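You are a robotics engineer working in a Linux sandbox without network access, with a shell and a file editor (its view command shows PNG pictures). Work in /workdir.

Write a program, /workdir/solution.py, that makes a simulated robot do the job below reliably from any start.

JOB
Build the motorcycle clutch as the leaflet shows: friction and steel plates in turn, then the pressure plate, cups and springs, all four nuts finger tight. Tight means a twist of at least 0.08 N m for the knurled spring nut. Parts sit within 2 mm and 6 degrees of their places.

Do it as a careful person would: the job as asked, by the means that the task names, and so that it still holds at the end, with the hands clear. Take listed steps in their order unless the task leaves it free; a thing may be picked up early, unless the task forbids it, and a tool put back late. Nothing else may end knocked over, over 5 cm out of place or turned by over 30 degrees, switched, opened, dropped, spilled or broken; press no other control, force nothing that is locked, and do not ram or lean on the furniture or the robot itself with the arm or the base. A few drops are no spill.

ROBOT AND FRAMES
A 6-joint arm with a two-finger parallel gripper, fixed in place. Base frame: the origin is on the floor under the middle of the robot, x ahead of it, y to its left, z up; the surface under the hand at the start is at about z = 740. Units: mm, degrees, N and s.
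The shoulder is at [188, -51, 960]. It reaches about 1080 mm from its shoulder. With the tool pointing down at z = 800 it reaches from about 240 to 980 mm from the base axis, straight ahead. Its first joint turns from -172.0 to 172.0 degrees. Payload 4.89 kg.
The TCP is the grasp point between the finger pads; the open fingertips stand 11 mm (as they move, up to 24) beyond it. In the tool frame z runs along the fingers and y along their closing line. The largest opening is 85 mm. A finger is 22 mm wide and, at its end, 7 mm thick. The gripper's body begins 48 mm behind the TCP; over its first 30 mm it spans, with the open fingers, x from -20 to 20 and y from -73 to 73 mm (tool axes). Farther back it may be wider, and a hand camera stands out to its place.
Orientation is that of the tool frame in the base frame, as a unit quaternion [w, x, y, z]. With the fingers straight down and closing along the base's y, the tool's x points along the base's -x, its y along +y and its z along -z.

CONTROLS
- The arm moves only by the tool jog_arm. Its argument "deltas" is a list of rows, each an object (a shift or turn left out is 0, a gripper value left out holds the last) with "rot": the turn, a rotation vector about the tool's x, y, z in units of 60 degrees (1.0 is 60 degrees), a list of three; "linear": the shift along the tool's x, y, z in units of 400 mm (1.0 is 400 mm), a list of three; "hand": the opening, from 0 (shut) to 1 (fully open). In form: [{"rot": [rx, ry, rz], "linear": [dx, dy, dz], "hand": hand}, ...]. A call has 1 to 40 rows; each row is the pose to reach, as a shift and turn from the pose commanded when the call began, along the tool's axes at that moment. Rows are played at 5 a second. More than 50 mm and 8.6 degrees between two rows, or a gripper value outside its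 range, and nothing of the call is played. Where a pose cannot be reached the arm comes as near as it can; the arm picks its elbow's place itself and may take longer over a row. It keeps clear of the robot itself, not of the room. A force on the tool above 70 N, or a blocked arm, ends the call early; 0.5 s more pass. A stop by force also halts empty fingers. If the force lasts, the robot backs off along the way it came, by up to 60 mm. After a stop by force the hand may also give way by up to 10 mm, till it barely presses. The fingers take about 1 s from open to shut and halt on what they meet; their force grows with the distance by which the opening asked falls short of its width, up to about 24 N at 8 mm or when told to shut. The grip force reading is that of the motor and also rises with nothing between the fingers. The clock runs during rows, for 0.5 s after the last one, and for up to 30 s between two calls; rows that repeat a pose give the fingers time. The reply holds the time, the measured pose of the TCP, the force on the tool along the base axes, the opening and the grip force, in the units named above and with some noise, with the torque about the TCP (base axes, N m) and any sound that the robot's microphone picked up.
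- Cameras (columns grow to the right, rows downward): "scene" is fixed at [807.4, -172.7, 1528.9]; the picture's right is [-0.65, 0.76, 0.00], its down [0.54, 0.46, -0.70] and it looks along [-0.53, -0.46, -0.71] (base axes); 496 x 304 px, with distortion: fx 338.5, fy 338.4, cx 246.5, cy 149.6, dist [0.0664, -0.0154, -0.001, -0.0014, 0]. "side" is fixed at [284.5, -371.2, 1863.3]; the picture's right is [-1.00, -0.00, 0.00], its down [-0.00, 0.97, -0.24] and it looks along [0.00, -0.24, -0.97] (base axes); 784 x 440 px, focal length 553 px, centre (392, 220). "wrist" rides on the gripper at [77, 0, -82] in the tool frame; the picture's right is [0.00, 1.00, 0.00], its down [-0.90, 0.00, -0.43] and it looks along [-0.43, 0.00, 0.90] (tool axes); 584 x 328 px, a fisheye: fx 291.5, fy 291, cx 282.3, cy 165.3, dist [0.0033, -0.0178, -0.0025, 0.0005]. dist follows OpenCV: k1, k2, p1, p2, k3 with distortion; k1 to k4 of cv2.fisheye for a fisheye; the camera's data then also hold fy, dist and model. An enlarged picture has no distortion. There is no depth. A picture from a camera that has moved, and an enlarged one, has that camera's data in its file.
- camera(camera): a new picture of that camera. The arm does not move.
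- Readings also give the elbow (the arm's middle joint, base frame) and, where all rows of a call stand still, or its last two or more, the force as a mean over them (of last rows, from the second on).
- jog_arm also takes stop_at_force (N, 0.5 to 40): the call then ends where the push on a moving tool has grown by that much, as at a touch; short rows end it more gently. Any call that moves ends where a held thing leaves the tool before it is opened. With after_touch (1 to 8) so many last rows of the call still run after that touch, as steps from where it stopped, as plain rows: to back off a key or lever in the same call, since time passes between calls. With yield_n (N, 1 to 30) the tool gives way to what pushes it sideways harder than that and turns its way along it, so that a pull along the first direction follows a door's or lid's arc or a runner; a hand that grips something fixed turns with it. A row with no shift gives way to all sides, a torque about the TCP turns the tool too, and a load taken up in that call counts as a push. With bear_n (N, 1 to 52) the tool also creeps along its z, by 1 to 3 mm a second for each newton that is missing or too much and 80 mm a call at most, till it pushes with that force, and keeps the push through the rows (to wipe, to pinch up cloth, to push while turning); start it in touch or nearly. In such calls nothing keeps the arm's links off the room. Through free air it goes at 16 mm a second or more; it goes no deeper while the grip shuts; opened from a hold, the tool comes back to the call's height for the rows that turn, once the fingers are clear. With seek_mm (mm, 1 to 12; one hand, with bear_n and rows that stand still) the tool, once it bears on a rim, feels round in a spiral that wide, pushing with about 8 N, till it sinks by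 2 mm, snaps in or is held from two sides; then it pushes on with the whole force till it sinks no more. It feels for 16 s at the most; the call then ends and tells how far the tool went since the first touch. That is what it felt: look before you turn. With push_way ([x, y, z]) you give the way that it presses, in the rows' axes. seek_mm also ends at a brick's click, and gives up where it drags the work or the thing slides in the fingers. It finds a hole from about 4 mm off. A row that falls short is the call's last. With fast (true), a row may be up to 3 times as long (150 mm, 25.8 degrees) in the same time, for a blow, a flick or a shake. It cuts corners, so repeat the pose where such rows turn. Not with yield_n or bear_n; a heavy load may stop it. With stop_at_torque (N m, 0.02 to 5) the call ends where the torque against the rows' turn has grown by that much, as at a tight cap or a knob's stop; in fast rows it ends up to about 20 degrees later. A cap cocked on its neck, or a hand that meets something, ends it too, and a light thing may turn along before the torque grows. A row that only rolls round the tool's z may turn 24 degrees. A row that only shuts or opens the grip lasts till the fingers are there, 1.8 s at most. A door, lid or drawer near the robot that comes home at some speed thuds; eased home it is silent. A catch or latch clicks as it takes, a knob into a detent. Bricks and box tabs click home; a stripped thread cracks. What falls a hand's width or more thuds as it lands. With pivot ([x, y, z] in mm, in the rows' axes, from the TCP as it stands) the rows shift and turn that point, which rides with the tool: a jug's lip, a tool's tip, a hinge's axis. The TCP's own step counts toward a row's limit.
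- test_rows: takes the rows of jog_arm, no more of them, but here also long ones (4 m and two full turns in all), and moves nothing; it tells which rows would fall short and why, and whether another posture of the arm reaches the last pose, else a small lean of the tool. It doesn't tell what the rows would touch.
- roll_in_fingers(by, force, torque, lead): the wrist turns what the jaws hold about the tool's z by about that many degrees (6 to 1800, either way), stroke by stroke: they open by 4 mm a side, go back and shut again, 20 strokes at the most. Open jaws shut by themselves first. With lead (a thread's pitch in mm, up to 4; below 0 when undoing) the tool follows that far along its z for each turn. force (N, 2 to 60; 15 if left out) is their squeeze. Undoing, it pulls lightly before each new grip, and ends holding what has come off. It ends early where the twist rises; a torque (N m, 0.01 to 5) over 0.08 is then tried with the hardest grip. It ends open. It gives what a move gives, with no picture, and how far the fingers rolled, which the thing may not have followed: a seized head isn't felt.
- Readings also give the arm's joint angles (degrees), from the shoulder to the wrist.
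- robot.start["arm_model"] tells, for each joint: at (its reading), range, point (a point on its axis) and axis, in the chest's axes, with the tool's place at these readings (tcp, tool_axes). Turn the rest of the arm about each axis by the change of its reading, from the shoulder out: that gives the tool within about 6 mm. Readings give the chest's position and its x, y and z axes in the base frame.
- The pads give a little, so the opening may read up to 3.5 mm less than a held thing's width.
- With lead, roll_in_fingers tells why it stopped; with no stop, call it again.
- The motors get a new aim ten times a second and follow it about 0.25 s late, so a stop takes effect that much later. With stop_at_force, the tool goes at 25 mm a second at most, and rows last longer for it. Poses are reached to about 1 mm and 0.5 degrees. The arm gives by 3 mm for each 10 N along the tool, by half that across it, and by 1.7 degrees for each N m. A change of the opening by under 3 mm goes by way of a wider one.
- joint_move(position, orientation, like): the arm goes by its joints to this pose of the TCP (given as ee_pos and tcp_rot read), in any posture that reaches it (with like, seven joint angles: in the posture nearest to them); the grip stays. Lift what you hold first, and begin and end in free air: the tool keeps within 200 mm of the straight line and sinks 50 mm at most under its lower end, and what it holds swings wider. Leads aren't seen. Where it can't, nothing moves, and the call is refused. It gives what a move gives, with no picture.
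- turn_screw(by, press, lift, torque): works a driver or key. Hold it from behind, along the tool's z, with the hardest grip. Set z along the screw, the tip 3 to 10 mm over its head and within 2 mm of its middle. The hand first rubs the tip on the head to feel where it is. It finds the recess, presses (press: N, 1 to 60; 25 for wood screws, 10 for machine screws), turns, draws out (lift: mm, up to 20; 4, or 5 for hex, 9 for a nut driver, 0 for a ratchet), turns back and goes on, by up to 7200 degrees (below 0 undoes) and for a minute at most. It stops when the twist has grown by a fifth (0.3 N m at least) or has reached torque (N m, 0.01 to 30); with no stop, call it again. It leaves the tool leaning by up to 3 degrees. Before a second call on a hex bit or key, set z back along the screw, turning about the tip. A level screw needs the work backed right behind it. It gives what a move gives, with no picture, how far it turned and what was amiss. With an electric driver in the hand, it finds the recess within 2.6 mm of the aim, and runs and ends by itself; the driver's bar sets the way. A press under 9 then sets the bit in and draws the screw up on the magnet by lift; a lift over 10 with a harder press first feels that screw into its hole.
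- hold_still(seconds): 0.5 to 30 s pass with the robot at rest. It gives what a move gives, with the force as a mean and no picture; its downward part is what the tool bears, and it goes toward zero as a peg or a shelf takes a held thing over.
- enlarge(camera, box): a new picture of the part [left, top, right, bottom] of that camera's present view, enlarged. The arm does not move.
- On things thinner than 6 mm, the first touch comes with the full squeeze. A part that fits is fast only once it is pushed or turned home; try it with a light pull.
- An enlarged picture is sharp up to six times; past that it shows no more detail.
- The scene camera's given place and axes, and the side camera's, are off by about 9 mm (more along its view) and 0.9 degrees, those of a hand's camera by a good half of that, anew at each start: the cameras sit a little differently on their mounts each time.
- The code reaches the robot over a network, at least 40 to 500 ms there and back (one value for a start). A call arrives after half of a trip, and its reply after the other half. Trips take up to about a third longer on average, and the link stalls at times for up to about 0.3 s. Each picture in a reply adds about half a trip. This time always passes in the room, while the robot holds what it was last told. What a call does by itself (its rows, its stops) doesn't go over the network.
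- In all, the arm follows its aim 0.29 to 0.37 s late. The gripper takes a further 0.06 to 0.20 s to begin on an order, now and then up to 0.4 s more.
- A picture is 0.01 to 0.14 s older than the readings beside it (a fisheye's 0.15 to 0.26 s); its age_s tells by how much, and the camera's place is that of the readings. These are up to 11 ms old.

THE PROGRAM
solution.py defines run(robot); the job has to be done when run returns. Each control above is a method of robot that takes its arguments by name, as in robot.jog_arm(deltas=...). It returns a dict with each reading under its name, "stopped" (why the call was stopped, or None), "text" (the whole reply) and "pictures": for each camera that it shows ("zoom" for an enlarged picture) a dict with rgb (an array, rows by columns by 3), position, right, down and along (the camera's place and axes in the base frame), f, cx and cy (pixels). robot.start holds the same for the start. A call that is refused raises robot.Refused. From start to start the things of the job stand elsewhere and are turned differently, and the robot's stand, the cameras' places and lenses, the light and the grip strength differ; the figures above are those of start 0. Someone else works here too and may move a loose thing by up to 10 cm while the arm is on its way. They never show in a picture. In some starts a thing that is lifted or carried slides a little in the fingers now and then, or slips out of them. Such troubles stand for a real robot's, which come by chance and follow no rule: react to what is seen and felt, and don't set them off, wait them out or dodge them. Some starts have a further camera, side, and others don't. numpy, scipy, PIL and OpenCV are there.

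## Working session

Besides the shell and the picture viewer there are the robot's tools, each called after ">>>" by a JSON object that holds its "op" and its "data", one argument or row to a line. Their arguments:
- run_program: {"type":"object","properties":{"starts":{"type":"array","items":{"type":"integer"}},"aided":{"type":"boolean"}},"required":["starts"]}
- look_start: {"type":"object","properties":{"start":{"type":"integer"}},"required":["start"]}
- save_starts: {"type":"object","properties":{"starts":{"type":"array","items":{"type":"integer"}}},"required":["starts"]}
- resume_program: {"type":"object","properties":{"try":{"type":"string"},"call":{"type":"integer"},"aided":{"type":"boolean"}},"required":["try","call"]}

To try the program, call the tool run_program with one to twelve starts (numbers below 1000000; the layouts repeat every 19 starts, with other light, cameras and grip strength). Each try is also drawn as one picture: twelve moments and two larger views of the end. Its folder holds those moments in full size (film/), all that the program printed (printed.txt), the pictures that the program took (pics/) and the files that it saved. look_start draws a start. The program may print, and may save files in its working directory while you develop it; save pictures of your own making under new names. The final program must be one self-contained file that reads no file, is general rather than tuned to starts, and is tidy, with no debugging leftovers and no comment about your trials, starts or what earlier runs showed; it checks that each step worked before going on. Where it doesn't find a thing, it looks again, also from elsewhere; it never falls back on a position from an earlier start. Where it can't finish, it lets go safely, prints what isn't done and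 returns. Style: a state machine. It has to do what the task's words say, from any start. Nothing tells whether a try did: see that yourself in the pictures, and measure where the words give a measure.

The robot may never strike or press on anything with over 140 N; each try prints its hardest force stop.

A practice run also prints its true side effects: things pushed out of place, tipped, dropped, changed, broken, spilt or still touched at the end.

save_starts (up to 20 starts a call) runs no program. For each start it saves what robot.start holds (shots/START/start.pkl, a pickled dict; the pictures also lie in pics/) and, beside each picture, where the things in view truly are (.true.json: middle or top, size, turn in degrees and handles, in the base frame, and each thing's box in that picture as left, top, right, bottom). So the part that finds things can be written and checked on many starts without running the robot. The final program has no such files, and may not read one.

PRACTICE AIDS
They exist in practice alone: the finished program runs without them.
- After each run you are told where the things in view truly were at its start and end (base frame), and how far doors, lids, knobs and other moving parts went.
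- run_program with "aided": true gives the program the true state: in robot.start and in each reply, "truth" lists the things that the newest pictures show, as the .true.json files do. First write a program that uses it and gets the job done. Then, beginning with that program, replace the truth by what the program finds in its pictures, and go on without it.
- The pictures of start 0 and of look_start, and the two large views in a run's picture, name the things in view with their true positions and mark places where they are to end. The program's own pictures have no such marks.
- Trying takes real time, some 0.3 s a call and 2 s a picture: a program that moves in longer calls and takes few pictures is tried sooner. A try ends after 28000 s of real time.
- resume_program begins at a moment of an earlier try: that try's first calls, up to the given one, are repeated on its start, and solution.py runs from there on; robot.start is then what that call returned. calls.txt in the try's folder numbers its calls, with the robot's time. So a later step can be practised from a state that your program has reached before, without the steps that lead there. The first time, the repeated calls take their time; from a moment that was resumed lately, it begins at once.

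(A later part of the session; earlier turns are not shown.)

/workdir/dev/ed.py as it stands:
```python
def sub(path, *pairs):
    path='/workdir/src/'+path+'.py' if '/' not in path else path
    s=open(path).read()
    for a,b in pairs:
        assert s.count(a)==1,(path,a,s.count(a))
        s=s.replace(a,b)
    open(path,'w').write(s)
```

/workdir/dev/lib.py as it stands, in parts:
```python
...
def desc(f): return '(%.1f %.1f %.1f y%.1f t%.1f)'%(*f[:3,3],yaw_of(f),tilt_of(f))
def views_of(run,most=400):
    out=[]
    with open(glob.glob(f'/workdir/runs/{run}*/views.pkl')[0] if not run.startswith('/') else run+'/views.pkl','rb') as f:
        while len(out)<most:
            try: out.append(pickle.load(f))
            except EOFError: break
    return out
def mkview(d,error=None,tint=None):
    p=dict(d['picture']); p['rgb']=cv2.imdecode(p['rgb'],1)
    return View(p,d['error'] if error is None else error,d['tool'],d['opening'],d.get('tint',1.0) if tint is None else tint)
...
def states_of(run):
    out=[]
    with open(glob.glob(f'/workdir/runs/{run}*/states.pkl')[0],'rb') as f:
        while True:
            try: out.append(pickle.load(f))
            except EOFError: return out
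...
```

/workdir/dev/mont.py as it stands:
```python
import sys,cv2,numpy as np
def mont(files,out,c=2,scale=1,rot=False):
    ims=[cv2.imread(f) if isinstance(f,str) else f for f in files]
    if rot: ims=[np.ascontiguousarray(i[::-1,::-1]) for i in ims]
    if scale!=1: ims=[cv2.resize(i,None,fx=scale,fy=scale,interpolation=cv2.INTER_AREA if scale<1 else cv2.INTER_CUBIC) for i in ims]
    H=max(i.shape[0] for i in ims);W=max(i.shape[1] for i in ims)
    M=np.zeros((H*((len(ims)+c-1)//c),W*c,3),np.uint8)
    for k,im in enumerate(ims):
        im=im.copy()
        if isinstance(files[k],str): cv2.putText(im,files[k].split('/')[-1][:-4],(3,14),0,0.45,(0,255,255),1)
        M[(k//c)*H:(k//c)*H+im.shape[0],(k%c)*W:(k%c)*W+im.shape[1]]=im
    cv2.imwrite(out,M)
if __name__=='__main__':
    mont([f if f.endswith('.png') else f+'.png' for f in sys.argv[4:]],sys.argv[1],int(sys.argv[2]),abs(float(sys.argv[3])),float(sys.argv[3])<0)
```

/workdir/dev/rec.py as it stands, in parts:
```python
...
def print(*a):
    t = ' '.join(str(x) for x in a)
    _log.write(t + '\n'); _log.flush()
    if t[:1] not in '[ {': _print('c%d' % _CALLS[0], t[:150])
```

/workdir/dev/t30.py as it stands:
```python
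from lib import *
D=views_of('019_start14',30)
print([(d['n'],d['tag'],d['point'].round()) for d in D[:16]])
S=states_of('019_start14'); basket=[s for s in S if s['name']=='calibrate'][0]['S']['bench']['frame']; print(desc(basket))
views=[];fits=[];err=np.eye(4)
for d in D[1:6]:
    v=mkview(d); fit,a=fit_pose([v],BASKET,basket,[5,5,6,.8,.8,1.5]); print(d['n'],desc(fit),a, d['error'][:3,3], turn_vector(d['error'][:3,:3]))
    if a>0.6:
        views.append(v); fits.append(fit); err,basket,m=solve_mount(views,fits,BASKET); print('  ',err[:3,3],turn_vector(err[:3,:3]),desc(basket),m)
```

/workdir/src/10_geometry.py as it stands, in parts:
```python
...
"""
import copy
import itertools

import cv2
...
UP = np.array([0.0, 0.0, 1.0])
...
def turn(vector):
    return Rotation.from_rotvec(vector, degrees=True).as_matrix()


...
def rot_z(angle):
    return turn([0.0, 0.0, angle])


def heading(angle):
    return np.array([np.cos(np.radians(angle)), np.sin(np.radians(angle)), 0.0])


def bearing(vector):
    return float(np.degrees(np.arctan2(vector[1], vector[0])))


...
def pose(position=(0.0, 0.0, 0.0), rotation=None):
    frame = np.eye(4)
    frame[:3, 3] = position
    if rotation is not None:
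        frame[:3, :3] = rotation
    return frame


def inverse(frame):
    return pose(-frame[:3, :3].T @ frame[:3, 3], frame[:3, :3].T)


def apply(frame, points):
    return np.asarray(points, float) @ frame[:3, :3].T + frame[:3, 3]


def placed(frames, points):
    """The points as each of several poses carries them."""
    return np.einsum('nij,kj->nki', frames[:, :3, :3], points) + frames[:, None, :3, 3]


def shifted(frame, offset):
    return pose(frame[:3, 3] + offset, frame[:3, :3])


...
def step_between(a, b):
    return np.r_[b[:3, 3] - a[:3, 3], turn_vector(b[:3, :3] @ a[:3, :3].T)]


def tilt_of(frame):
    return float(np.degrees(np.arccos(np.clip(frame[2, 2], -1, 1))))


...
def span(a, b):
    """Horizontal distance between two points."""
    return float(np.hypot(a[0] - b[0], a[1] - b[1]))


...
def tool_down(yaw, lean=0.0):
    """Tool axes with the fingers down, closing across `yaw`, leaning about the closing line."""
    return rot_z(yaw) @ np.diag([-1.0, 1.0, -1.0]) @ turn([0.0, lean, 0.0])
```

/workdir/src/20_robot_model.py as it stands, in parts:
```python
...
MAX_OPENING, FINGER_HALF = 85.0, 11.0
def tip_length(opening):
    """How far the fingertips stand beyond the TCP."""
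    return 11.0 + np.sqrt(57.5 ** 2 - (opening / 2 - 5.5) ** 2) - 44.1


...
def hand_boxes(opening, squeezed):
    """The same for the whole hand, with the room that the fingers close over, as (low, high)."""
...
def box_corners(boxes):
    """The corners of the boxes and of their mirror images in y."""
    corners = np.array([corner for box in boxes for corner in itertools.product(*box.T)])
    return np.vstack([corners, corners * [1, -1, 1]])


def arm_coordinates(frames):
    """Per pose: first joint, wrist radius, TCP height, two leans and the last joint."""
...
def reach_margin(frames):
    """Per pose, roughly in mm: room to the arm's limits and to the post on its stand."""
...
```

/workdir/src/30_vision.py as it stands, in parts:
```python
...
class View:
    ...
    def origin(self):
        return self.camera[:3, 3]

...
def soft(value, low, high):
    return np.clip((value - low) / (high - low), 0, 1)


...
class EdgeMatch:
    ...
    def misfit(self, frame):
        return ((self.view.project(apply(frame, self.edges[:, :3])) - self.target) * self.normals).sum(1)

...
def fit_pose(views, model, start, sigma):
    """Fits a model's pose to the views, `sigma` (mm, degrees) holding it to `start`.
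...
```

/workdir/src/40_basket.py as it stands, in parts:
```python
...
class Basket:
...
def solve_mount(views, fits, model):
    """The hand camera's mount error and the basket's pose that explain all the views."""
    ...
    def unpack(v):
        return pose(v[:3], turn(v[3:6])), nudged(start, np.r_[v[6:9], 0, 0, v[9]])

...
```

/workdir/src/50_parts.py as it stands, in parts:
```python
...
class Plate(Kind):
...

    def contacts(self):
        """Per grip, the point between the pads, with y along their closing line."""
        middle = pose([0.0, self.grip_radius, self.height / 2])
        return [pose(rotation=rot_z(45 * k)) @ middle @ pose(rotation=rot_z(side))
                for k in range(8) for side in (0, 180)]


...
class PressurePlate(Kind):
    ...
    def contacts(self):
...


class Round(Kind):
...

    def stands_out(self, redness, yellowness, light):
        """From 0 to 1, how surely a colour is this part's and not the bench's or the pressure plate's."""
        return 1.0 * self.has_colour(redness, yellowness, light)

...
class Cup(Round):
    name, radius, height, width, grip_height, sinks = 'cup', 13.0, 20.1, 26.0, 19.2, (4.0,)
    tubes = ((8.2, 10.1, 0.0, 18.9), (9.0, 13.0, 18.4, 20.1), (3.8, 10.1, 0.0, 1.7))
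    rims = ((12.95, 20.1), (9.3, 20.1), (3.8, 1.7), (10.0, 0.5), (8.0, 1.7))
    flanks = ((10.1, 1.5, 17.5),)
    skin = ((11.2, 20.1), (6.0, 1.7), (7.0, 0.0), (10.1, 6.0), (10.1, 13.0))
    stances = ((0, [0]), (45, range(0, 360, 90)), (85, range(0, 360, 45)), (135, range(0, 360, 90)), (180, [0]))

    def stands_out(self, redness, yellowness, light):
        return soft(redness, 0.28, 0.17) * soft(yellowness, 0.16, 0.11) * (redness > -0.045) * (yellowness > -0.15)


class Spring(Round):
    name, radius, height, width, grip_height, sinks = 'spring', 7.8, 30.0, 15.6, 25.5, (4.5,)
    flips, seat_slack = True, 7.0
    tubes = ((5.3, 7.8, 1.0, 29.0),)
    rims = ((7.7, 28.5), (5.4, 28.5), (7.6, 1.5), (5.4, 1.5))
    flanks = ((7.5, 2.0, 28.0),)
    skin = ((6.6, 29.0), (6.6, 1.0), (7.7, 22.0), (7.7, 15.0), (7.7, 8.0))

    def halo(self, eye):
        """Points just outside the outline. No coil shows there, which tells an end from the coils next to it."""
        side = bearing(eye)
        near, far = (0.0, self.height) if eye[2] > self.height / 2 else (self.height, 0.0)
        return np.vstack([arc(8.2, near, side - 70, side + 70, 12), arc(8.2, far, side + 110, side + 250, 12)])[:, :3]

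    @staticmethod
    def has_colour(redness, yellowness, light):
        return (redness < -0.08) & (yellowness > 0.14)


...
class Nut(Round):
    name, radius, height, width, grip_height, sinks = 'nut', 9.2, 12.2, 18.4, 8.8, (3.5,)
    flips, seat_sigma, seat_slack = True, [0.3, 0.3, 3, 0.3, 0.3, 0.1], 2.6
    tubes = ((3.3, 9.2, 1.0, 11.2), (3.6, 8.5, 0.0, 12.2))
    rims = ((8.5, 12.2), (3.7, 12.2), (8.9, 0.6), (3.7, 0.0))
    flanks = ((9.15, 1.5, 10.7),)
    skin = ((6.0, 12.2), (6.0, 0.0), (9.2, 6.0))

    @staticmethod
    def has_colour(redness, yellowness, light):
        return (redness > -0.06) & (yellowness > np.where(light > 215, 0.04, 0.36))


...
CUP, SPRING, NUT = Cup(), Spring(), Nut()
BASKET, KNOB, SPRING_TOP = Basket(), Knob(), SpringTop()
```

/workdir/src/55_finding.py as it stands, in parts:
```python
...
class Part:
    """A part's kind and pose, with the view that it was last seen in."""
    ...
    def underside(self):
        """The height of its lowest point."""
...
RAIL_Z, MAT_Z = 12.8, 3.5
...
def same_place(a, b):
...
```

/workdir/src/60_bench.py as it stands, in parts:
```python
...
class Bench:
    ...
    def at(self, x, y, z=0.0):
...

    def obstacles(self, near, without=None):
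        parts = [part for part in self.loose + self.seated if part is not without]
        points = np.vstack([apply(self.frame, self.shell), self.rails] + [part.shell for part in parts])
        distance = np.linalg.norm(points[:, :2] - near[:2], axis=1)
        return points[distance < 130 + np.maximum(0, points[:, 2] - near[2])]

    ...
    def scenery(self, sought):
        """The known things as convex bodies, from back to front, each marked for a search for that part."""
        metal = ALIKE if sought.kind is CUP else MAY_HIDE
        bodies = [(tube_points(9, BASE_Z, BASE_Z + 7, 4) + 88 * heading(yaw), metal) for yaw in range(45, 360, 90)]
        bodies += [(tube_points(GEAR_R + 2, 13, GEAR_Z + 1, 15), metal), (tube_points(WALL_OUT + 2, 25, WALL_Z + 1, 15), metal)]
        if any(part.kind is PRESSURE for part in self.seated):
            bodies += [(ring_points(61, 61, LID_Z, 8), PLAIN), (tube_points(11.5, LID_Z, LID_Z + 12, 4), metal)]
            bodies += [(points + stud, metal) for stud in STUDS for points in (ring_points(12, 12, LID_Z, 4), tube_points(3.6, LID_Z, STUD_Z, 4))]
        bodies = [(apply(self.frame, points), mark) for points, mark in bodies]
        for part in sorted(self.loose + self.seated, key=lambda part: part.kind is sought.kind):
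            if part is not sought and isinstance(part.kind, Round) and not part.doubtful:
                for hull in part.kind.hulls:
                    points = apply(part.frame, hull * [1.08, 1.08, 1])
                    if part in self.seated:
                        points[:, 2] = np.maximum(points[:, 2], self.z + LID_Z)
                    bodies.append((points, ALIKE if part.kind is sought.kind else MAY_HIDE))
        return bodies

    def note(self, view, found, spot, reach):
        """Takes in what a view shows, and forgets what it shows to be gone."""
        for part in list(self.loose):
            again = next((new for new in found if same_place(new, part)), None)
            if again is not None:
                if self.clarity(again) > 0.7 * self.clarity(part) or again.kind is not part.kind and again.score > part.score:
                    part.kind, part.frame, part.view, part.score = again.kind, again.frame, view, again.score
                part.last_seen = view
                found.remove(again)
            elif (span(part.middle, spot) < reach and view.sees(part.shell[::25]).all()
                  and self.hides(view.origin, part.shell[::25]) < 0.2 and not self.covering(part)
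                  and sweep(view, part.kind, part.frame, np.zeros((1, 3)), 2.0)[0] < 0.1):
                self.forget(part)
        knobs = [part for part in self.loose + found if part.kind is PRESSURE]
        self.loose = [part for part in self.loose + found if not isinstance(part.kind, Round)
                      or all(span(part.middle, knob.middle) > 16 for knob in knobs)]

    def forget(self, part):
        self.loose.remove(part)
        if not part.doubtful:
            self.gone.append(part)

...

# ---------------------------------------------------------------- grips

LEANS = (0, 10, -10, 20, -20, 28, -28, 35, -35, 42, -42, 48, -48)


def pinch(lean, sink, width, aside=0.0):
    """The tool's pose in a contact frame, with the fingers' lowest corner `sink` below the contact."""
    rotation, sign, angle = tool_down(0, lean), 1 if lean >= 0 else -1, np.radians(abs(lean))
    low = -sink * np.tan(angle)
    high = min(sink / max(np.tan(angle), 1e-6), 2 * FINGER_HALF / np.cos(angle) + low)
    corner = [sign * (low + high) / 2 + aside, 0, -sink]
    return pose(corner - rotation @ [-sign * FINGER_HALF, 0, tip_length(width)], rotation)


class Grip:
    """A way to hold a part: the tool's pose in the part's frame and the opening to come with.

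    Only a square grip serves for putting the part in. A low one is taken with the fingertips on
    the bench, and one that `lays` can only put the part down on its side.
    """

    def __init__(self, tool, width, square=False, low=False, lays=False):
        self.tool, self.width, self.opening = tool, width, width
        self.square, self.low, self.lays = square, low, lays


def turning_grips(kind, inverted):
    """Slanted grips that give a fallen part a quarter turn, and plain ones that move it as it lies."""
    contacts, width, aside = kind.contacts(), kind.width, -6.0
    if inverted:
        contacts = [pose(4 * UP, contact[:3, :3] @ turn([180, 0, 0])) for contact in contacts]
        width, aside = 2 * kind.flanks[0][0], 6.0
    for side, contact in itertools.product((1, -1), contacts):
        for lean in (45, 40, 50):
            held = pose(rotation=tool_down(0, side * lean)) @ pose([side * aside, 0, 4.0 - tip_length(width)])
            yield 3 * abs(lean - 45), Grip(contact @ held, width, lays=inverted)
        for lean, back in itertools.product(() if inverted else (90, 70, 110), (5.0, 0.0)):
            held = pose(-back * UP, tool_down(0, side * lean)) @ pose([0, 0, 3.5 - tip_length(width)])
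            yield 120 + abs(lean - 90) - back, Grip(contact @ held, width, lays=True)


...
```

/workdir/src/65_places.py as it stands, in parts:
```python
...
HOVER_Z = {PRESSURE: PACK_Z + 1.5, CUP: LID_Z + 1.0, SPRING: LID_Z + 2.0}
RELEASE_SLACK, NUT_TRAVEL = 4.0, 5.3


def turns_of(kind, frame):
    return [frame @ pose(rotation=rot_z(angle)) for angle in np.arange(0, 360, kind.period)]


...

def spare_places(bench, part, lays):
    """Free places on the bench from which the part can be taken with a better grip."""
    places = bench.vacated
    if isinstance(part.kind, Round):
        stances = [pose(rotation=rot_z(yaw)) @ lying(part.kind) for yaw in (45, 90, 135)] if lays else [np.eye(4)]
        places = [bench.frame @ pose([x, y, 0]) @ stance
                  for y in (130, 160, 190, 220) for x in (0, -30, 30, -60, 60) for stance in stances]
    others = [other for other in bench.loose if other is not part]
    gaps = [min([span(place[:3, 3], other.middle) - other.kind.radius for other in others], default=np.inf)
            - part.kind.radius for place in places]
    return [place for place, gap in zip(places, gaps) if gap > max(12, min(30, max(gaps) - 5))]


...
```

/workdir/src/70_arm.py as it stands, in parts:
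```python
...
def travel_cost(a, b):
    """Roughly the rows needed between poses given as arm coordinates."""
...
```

```bash
cd /workdir/dev; python3 - <<'EOF'
from ed import sub
sub('40_basket',('''    def misfit(v):
        error, basket = unpack(v)
        parts = [v[:6] / [12, 12, 12, 2, 2, 2]]
''','''    def misfit(v):
        error, basket = unpack(v)
        parts = []
'''),
('''        return np.concatenate(parts)

    values = np.zeros(10)
    for scale in (3.0, 0.6, 0.5):''','''        return np.concatenate(parts)

    def damped(v):
        """Stray edges count less and less; a mount far from the given one always counts."""
        pixels = misfit(v) / scale
        return np.r_[v[:6] / [8, 8, 8, 1.5, 1.5, 1.5], scale * np.sign(pixels) * np.sqrt(np.log1p(pixels ** 2))]

    values = np.zeros(10)
    for scale in (10.0, 0.6, 0.5):'''),
('''        result = least_squares(misfit, values, loss='soft_l1' if scale > 1 else 'cauchy', f_scale=scale)
        values = result.x
''','''        values = least_squares(damped, values).x
'''),
("float(np.median(abs(result.fun)))","float(np.median(abs(misfit(values))))"))
EOF
cat > t31.py <<'EOF'
from lib import *
import time
for run in sys.argv[1:]:
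    D=views_of(run,30); S=states_of(run); cal=[s for s in S if s['name']=='calibrate']; basket=cal[-1]['S']['bench']['frame']
    first=max(d['n'] for d in D if d['tag']=='find_basket')
    views=[];fits=[];t0=time.time(); worst=0; err=np.eye(4)
    for d in [d for d in D[first:] if d['tag']=='calibrate']:
        v=mkview(d,err); fit,a=fit_pose([v],BASKET,basket,[5,5,6,.8,.8,1.5])
        if a>0.6:
            views.append(v); fits.append(fit); err,basket,m=solve_mount(views,fits,BASKET); worst=max(worst,abs(basket[2,3]-740))
    old=[d for d in D if d['tag']=='survey'][0]
    print(run,len(views),err[:3,3],step_between(old['error'],err),desc(basket),desc(old['state']['bench']['frame']),'%.2f worst %.1f %.0fs'%(m,worst,time.time()-t0))
EOF
python3 t30.py | tail -7; python3 t31.py 019_start0 019_start12 019_start14 019_start15 019_start17 019_start18 018_start9 018_start10 018_start11
```

```text
1 (304.3 -639.1 736.7 y-0.5 t0.4) 0.9230769230769231 [0. 0. 0.] [0. 0. 0.]
   [ 0.  0. -0.] [-0.44  0.06  0.02] (305.0 -641.2 737.0 y-0.5 t0.0) 0.16025960449851698
2 (304.4 -639.6 736.7 y-0.5 t0.1) 0.9035087719298246 [0. 0. 0.] [-0.44  0.06  0.02]
   [-0.01  0.66 -1.36] [-0.49  0.13 -0.44] (304.6 -640.8 738.7 y-0.1 t0.0) 0.26896527110851587
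3 (288.6 -643.4 737.2 y0.0 t0.1) 0.3087431693989071 [   0.03    0.06 -723.84] [-0.44  0.11 -0.31]
4 (290.3 -636.8 738.4 y-1.9 t0.4) 0.1643835616438356 [   0.03    0.06 -723.84] [-0.44  0.11 -0.31]
5 (309.0 -646.4 740.8 y-0.4 t0.2) 0.11914893617021277 [   0.03    0.06 -723.84] [-0.44  0.11 -0.31]
019_start0 12 [-0.1  -0.31  7.18] [ 0. -0. -0. -0. -0.  0.] (204.8 -740.0 740.5 y0.0 t0.0) (204.8 -740.0 740.5 y0.0 t0.0) 0.34 worst 7.7 9s
019_start12 12 [-8.39  3.59 -4.6 ] [-0. -0. -0. -0.  0.  0.] (305.0 -739.9 740.0 y-0.0 t0.0) (305.0 -739.9 740.0 y-0.0 t0.0) 0.27 worst 5.4 8s
019_start14 12 [ 0.75  0.42 -3.01] [ 0. -0. -0. -0.  0.  0.] (304.8 -640.2 740.0 y-0.1 t0.0) (304.8 -640.2 740.0 y-0.1 t0.0) 0.36 worst 3.5 7s
019_start15 12 [0.81 0.14 8.08] [-0. -0. -0. -0.  0.  0.] (204.9 -739.9 739.9 y0.0 t0.0) (204.9 -739.9 739.9 y0.0 t0.0) 0.34 worst 8.1 8s
019_start17 12 [-1.6   5.57  6.53] [-0. -0. -0. -0.  0. -0.] (155.0 -740.1 740.0 y0.0 t0.0) (155.0 -740.1 740.0 y0.0 t0.0) 0.37 worst 6.5 8s
019_start18 12 [ 0.54 -4.41  0.3 ] [-0.  0.  0.  0.  0.  0.] (304.9 -689.9 740.1 y-0.1 t0.0) (304.9 -689.9 740.1 y-0.1 t0.0) 0.32 worst 1.7 8s
018_start9 12 [-4.6  -2.42 -6.31] [ 0.  0.  0.  0. -0. -0.] (354.8 -740.2 740.2 y-0.0 t0.0) (354.8 -740.2 740.2 y-0.0 t0.0) 0.33 worst 4.7 8s
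018_start10 12 [-3.    1.37  3.66] [ 0. -0.  0. -0.  0.  0.] (305.0 -689.9 739.8 y-0.0 t0.0) (305.0 -689.9 739.8 y-0.0 t0.0) 0.34 worst 3.0 9s
018_start11 12 [1.11 3.21 3.28] [ 0.  0.  0.  0. -0. -0.] (254.8 -739.9 740.2 y-0.1 t0.0) (254.8 -739.9 740.2 y-0.1 t0.0) 0.34 worst 2.8 9s
```

```bash
cd /workdir/dev; python3 - <<'EOF'
from ed import sub
import re
# ---- split grips off the bench file
s=open('../src/60_bench.py').read()
i=s.index('\n\n# ---------------------------------------------------------------- grips')
open('../src/60_bench.py','w').write(s[:i])
open('../src/63_grips.py','w').write('''

# ---------------------------------------------------------------- grips

LEANS = (0, 10, -10, 20, -20, 28, -28, 35, -35, 40, -40, 45, -45, 50, -50, 55, -55)
LEANING = np.array([pose(rotation=tool_down(0, lean)) for lean in LEANS])
RELEASE_SLACK = 4.0


def pinch(lean, sink, width, aside=0.0):
    """The tool's pose in a contact frame, with the fingers' lowest corner `sink` below the contact."""
    rotation, sign, angle = tool_down(0, lean), 1 if lean >= 0 else -1, np.radians(abs(lean))
    low = -sink * np.tan(angle)
    high = min(sink / max(np.tan(angle), 1e-6), 2 * FINGER_HALF / np.cos(angle) + low)
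    corner = [sign * (low + high) / 2 + aside, 0, -sink]
    return pose(corner - rotation @ [-sign * FINGER_HALF, 0, tip_length(width)], rotation)


class Grip:
    """A way to hold a part: the tool's pose in the part's frame and the opening to come with.

    Only a square grip serves for putting the part in. A low one is taken with the fingertips on the bench.
    """

    def __init__(self, tool, width, square, low=False):
        self.tool, self.width, self.opening = tool, width, width
        self.square, self.low = square, low


@functools.lru_cache
def hand_depths(width):
    """Per lean, how far the opened hand reaches below the TCP."""
    return -placed(LEANING, box_corners(hand_boxes(width + 2 * RELEASE_SLACK, width)))[..., 2].min(1)


def ways_to_rest(kind, held, width):
    """Per lean of the tool: the cost of putting a small part down so, and its pose over the origin.

    The more grips it then still takes to put it in, the dearer.
    """
    frames = LEANING @ held
    lowest = placed(frames, np.vstack(kind.hulls))[..., 2].min(1)
    drops = np.maximum(0, hand_depths(width) + lowest + 1.2)
    tilts = np.degrees(np.arccos(np.clip(abs(frames[:, 2, 2]) if kind.flips else frames[:, 2, 2], -1, 1)))
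    costs = np.interp(tilts, *zip(*kind.rest_costs)) + 0.3 * np.abs(LEANS) + 4 * drops ** 2
    frames[:, :2, 3] = -frames[:, :2, 2] * kind.height / 2
    frames[:, 2, 3] -= lowest
    return costs, frames


def holds_on(part):
    """(cost, level contact frame, width) for a small part in any stance: across its axis or end to end."""
    kind, axis, tilt = part.kind, part.frame[:3, 2], tilt_of(part.frame)
    for yaw in (bearing(axis) if tilt > 3 else 0) + np.arange(0, 360, kind.period):
        askew = np.degrees(np.arcsin(min(1, abs(heading(yaw + 90) @ axis))))
        if askew < 16:
            for height, width in kind.holds(tilt):
                yield 4 * askew * (tilt > 3), pose(apply(part.frame, height * UP), rot_z(yaw)), width
        elif askew > 76:
            yield 40, pose(part.middle, rot_z(yaw)), kind.height


def grips_on(part):
    """All grips on the part, each with a cost."""
    kind, small, upright = part.kind, isinstance(part.kind, Round), tilt_of(part.frame) < 3
    holds = ([(cost, inverse(part.frame) @ contact, width) for cost, contact, width in holds_on(part)] if small
             else [(0, contact, kind.width) for contact in kind.contacts()])
    asides = (0, 4, -4, 7, -7) if small else (0,)
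    for lean, (rank, sink), aside in itertools.product(LEANS, enumerate(kind.sinks), asides):
        square, low = not lean and not aside and (upright or not small), not small and sink < 3 and sink < kind.height / 2
        if lean and (aside or low) or square and small and rank:
            continue
        cost = 12 * rank + 150 * low + (0 if square else 70 + abs(lean) + 3 * abs(aside))
        sink += kind.lean_sink * min(1, abs(lean) / 28)
        pinches = {width: pinch(lean, sink, width, aside) for width in {hold[2] for hold in holds}}
        for extra, contact, width in holds:
            grip = Grip(contact @ pinches[width], width, square, low)
            if small and not upright:
                extra += ways_to_rest(kind, inverse(grip.tool), width)[0].min()
            yield cost + extra, grip


def hand_gap(bench, frame, boxes, points):
    """The hand's least gap to the points, at this pose and on its way down to it."""
    return min(bench.gap(shifted(frame, rise * UP), boxes, points) for rise in (0, 12, 30))


def plan_grip(bench, part, tool, serves=lambda grip: True, dearest=1500.0):
    """The cheapest grip that the arm reaches, that touches nothing else and that `serves`.

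    After failures on this part, chance has a say, so that other grips get their turn.
    """
    costs, grips = zip(*grips_on(part))
    frames = np.array([part.frame @ grip.tool for grip in grips])
    reach = np.minimum(reach_margin(frames), reach_margin(pose(45 * UP) @ frames))
    costs = np.where((reach < -1) | (frames[:, 2, 2] > -0.55) | (np.array(costs) > dearest), np.inf, costs)
    costs += 2 * np.maximum(0, 6 - reach) + 0.5 * travel_cost(arm_coordinates(frames), arm_coordinates(tool))
    costs += np.random.default_rng(part.failures).uniform(0, 30 * max(0, part.failures - 1), len(costs))
    floor = bench.z + (MAT_Z if part.underside() > bench.z + 2 else 0)
    points = bench.obstacles(part.middle, 130 + part.kind.radius, part)
    best = (np.inf, None)
    for k in np.argsort(costs):
        grip, frame = grips[k], frames[k]
        if costs[k] >= best[0]:
            break
        for slack in (2.5, 4.0, 6.0):
            boxes = hand_boxes(grip.width + 2 * slack, grip.width)
            if apply(frame, box_corners(boxes))[:, 2].min() < floor + (-2.0 if grip.low else 0.3):
                break
            gap = hand_gap(bench, shifted(frame, 1.5 * grip.low * UP), boxes, points)
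            cost = costs[k] + 1.5 * (6 - slack) ** 2 + 2 * max(0, 5 - gap) ** 2
            if gap < 0.8:
                break
            if cost < best[0] and (best[1] is grip or serves(grip)):
                grip.opening = grip.width + 2 * slack
                best = (cost, grip)
    return best[1]
''')
sub('10_geometry',('import copy\n','import copy\nimport functools\n'))
sub('60_bench',('''    def obstacles(self, near, without=None):''','''    def obstacles(self, near, reach, without=None):'''),
('distance < 130 + np.maximum','distance < reach + np.maximum'),
('''            again = next((new for new in found if same_place(new, part)), None)
            if again is not None:''','''            again = next((new for new in found if same_place(new, part)), None)
            if self.is_fallen(part):
                found = [new for new in found if new is not again]
            elif again is not None:'''),
('''    def forget(self, part):''','''    def is_fallen(self, part):
        """Whether it is a small part that is not known to stand upright on the bench."""
        return isinstance(part.kind, Round) and (part.doubtful or tilt_of(part.frame) > 3
                                                 or part.frame[2, 3] > self.z + MAT_Z + 1.5)

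    def forget(self, part):'''),
("if part is not sought and isinstance(part.kind, Round) and not part.doubtful:","if part is not sought and isinstance(part.kind, Round):"))
sub('50_parts',('''    def contacts(self):
        return [pose([0, 0, self.grip_height], rot_z(self.period * k)) for k in range(24)]
''','''    def holds(self, tilt):
        """Where on its axis the fingers take it at this tilt, and its width there."""
        return [(height, self.width) for height in ((self.grip_height,) if tilt < 45 else self.side_heights)]
'''),
("13.0, 20.1, 26.0, 19.2, (4.0,)","13.0, 20.1, 26.0, 19.2, (4.0,)\n    rest_costs = ((0, 0), (28, 50), (34, 2000), (56, 2000), (62, 340), (82, 300), (114, 360), (120, 2000), (150, 2000),\n                  (156, 640), (180, 600))"),
('''    def stands_out(self, redness, yellowness, light):
        return soft(redness, 0.28''','''    def holds(self, tilt):
        return [(self.grip_height, self.width) if tilt < 120 else (4.0, 20.2)]

    def stands_out(self, redness, yellowness, light):
        return soft(redness, 0.28'''),
("7.8, 30.0, 15.6, 25.5, (4.5,)\n    flips, seat_slack = True, 7.0","7.8, 30.0, 15.6, 25.5, (4.5, 3.0)\n    flips, seat_slack, side_heights = True, 7.0, (7.0, 15.0, 23.0)\n    rest_costs = ((0, 0), (5, 20), (12, 100), (16, 2000), (55, 2000), (60, 360), (90, 300))"),
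("9.2, 12.2, 18.4, 8.8, (3.5,)\n","9.2, 12.2, 18.4, 8.8, (3.5,)\n    side_heights, rest_costs = (6.1,), ((0, 0), (35, 70), (42, 2000), (70, 2000), (75, 340), (90, 300))\n"))
s=open('../src/65_places.py').read()
i=s.index('def spare_places')
open('../src/65_places.py','w').write(s[:i].replace("RELEASE_SLACK, NUT_TRAVEL = 4.0, 5.3","NUT_TRAVEL = 5.3").replace('''def turns_of(kind, frame):
    return [frame @ pose(rotation=rot_z(angle)) for angle in np.arange(0, 360, kind.period)]
''','''def turns_of(kind, places):
    """The places, each in all the turns that look alike, as options that cost nothing."""
    return [(0.0, place @ pose(rotation=rot_z(angle))) for place in places for angle in np.arange(0, 360, kind.period)]
''')+'''def elbow_room(bench, part, spot):
    """How far from the other loose parts this one would be at that spot."""
    return min([span(spot, other.middle) - other.kind.radius for other in bench.loose if other is not part],
               default=np.inf) - part.kind.radius


def resting_options(bench, part, held, width):
    """(cost, pose) for putting a part down on a free piece of the bench, to take it again with a better grip."""
    if not isinstance(part.kind, Round):
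        return turns_of(part.kind, [place for place in bench.vacated if elbow_room(bench, part, place[:3, 3]) > 12])
    spots = sorted((bench.at(x, y) for x in range(-60, 61, 20) for y in range(125, 226, 20)),
                   key=lambda spot: -min(40, elbow_room(bench, part, spot)) + 0.05 * span(spot, bench.at(0, 160)))[:6]
    spots += [spot for spot in (bench.at(x, y, MAT_Z) for x in (-275, 275) for y in (20, 100, 180))
              if np.linalg.norm(bench.rails - spot, axis=1).min(initial=np.inf) > 35]
    gaps = [elbow_room(bench, part, spot) for spot in spots]
    ways = sorted(zip(*ways_to_rest(part.kind, held, width)), key=lambda way: way[0])
    return [(cost + 3 * max(0, 25 - gap), pose(spot, rot_z(yaw)) @ frame) for cost, frame in ways[:4] if cost < 1000
            for spot, gap in zip(spots, gaps) if gap > 8 for yaw in range(0, 360, 20)]


def at_rest(kind, frame, floor):
    """The stance that a part settles in when it is let go in this pose."""
    if not isinstance(kind, Round):
        return frame
    tilt = min((0.0, 82.0 if kind is CUP else 90.0, 180.0), key=lambda stance: abs(stance - tilt_of(frame)))
    rotation = turn((0.0 if kind.flips and tilt == 180 else tilt) * heading(bearing(frame[:3, 2]) + 90))
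    middle = apply(frame, kind.height / 2 * UP)
    stance = pose(middle - rotation[:, 2] * kind.height / 2, rotation)
    return shifted(stance, (floor - apply(stance, kind.shell)[:, 2].min()) * UP)


def leads_on(bench, kind, place, tool):
    """Whether a part put down there can be taken with a grip that brings it nearer to going in."""
    part = Part(kind, at_rest(kind, place, apply(place, kind.shell)[:, 2].min()))
    tilt = tilt_of(part.frame)
    if tilt < 3:
        return plan_grip(bench, part, tool, lambda grip: grip.square, 69) is not None
    return plan_grip(bench, part, tool, dearest=290 if tilt < 135 else 590) is not None


def plan_release(bench, options, held, width, tool, ledge):
    """Yields places, each with the tool's pose for letting go there of a part that sits at `held`, best first.

    The fingertips stay above the ledge, and the part slides the rest of the way.
    """
    if not options:
        return
    costs, places = map(np.array, zip(*options))
    frames = places @ inverse(held)
    boxes = hand_boxes(width + 2 * RELEASE_SLACK, width)
    drops = np.maximum(0, ledge + 1.2 - placed(frames, box_corners(boxes))[..., 2].min(1))
    frames[:, 2, 3] += drops
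    reach = np.minimum(reach_margin(frames), reach_margin(pose(60 * UP) @ frames))
    costs += travel_cost(arm_coordinates(frames), arm_coordinates(tool)) + 0.5 * np.maximum(0, 30 - reach) + 3 * drops
    queue = sorted((costs[k], False, k) for k in np.nonzero((reach >= 0) & (frames[:, 2, 2] < -0.55))[0])
    while queue:
        cost, checked, k = heapq.heappop(queue)
        if checked:
            yield places[k], frames[k]
            continue
        points = bench.obstacles(places[k][:3, 3], 130)
        gap = hand_gap(bench, frames[k], boxes, points[points[:, 2] > ledge + 0.5])
        if gap > 1.0:
            heapq.heappush(queue, (cost + 2 * max(0, 5 - gap) ** 2, True, k))


def first_that_leads_on(bench, kind, plans):
    """The first of these plans after which the work can go on; failing that, the very first."""
    tried = []
    for place, tool in itertools.islice(plans, 200):
        if len(tried) < 12 and not any(span(place[:3, 3], other[:3, 3]) < 25 and place[:3, 2] @ other[:3, 2] > 0.8
                                       for other, _ in tried):
            if leads_on(bench, kind, place, tool):
                return place, tool
            tried.append((place, tool))
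    return tried[0] if tried else None
''')
sub('10_geometry',('import functools\n','import functools\nimport heapq\n'))
EOF
grep -n "lying\|find_fallen" ../src/*.py
```

```text
../src/55_finding.py:139:def lying(kind):
../src/55_finding.py:146:def find_fallen(view, spot, reach, allowed, kind):
../src/55_finding.py:149:        stances = [pose(rotation=rot_z(bearing(spot) + 90 + yaw)) @ lying(kind)
../src/80_job.py:106:            found = find_fallen(view, spot, reach, bench.open_at, kind)
../src/80_job.py:110:                found += find_fallen(view, lid, WALL_OUT, bench.on_lid, kind)
../src/80_job.py:112:            found = find_fallen(view, spot, reach, bench.off_seat, kind)
```

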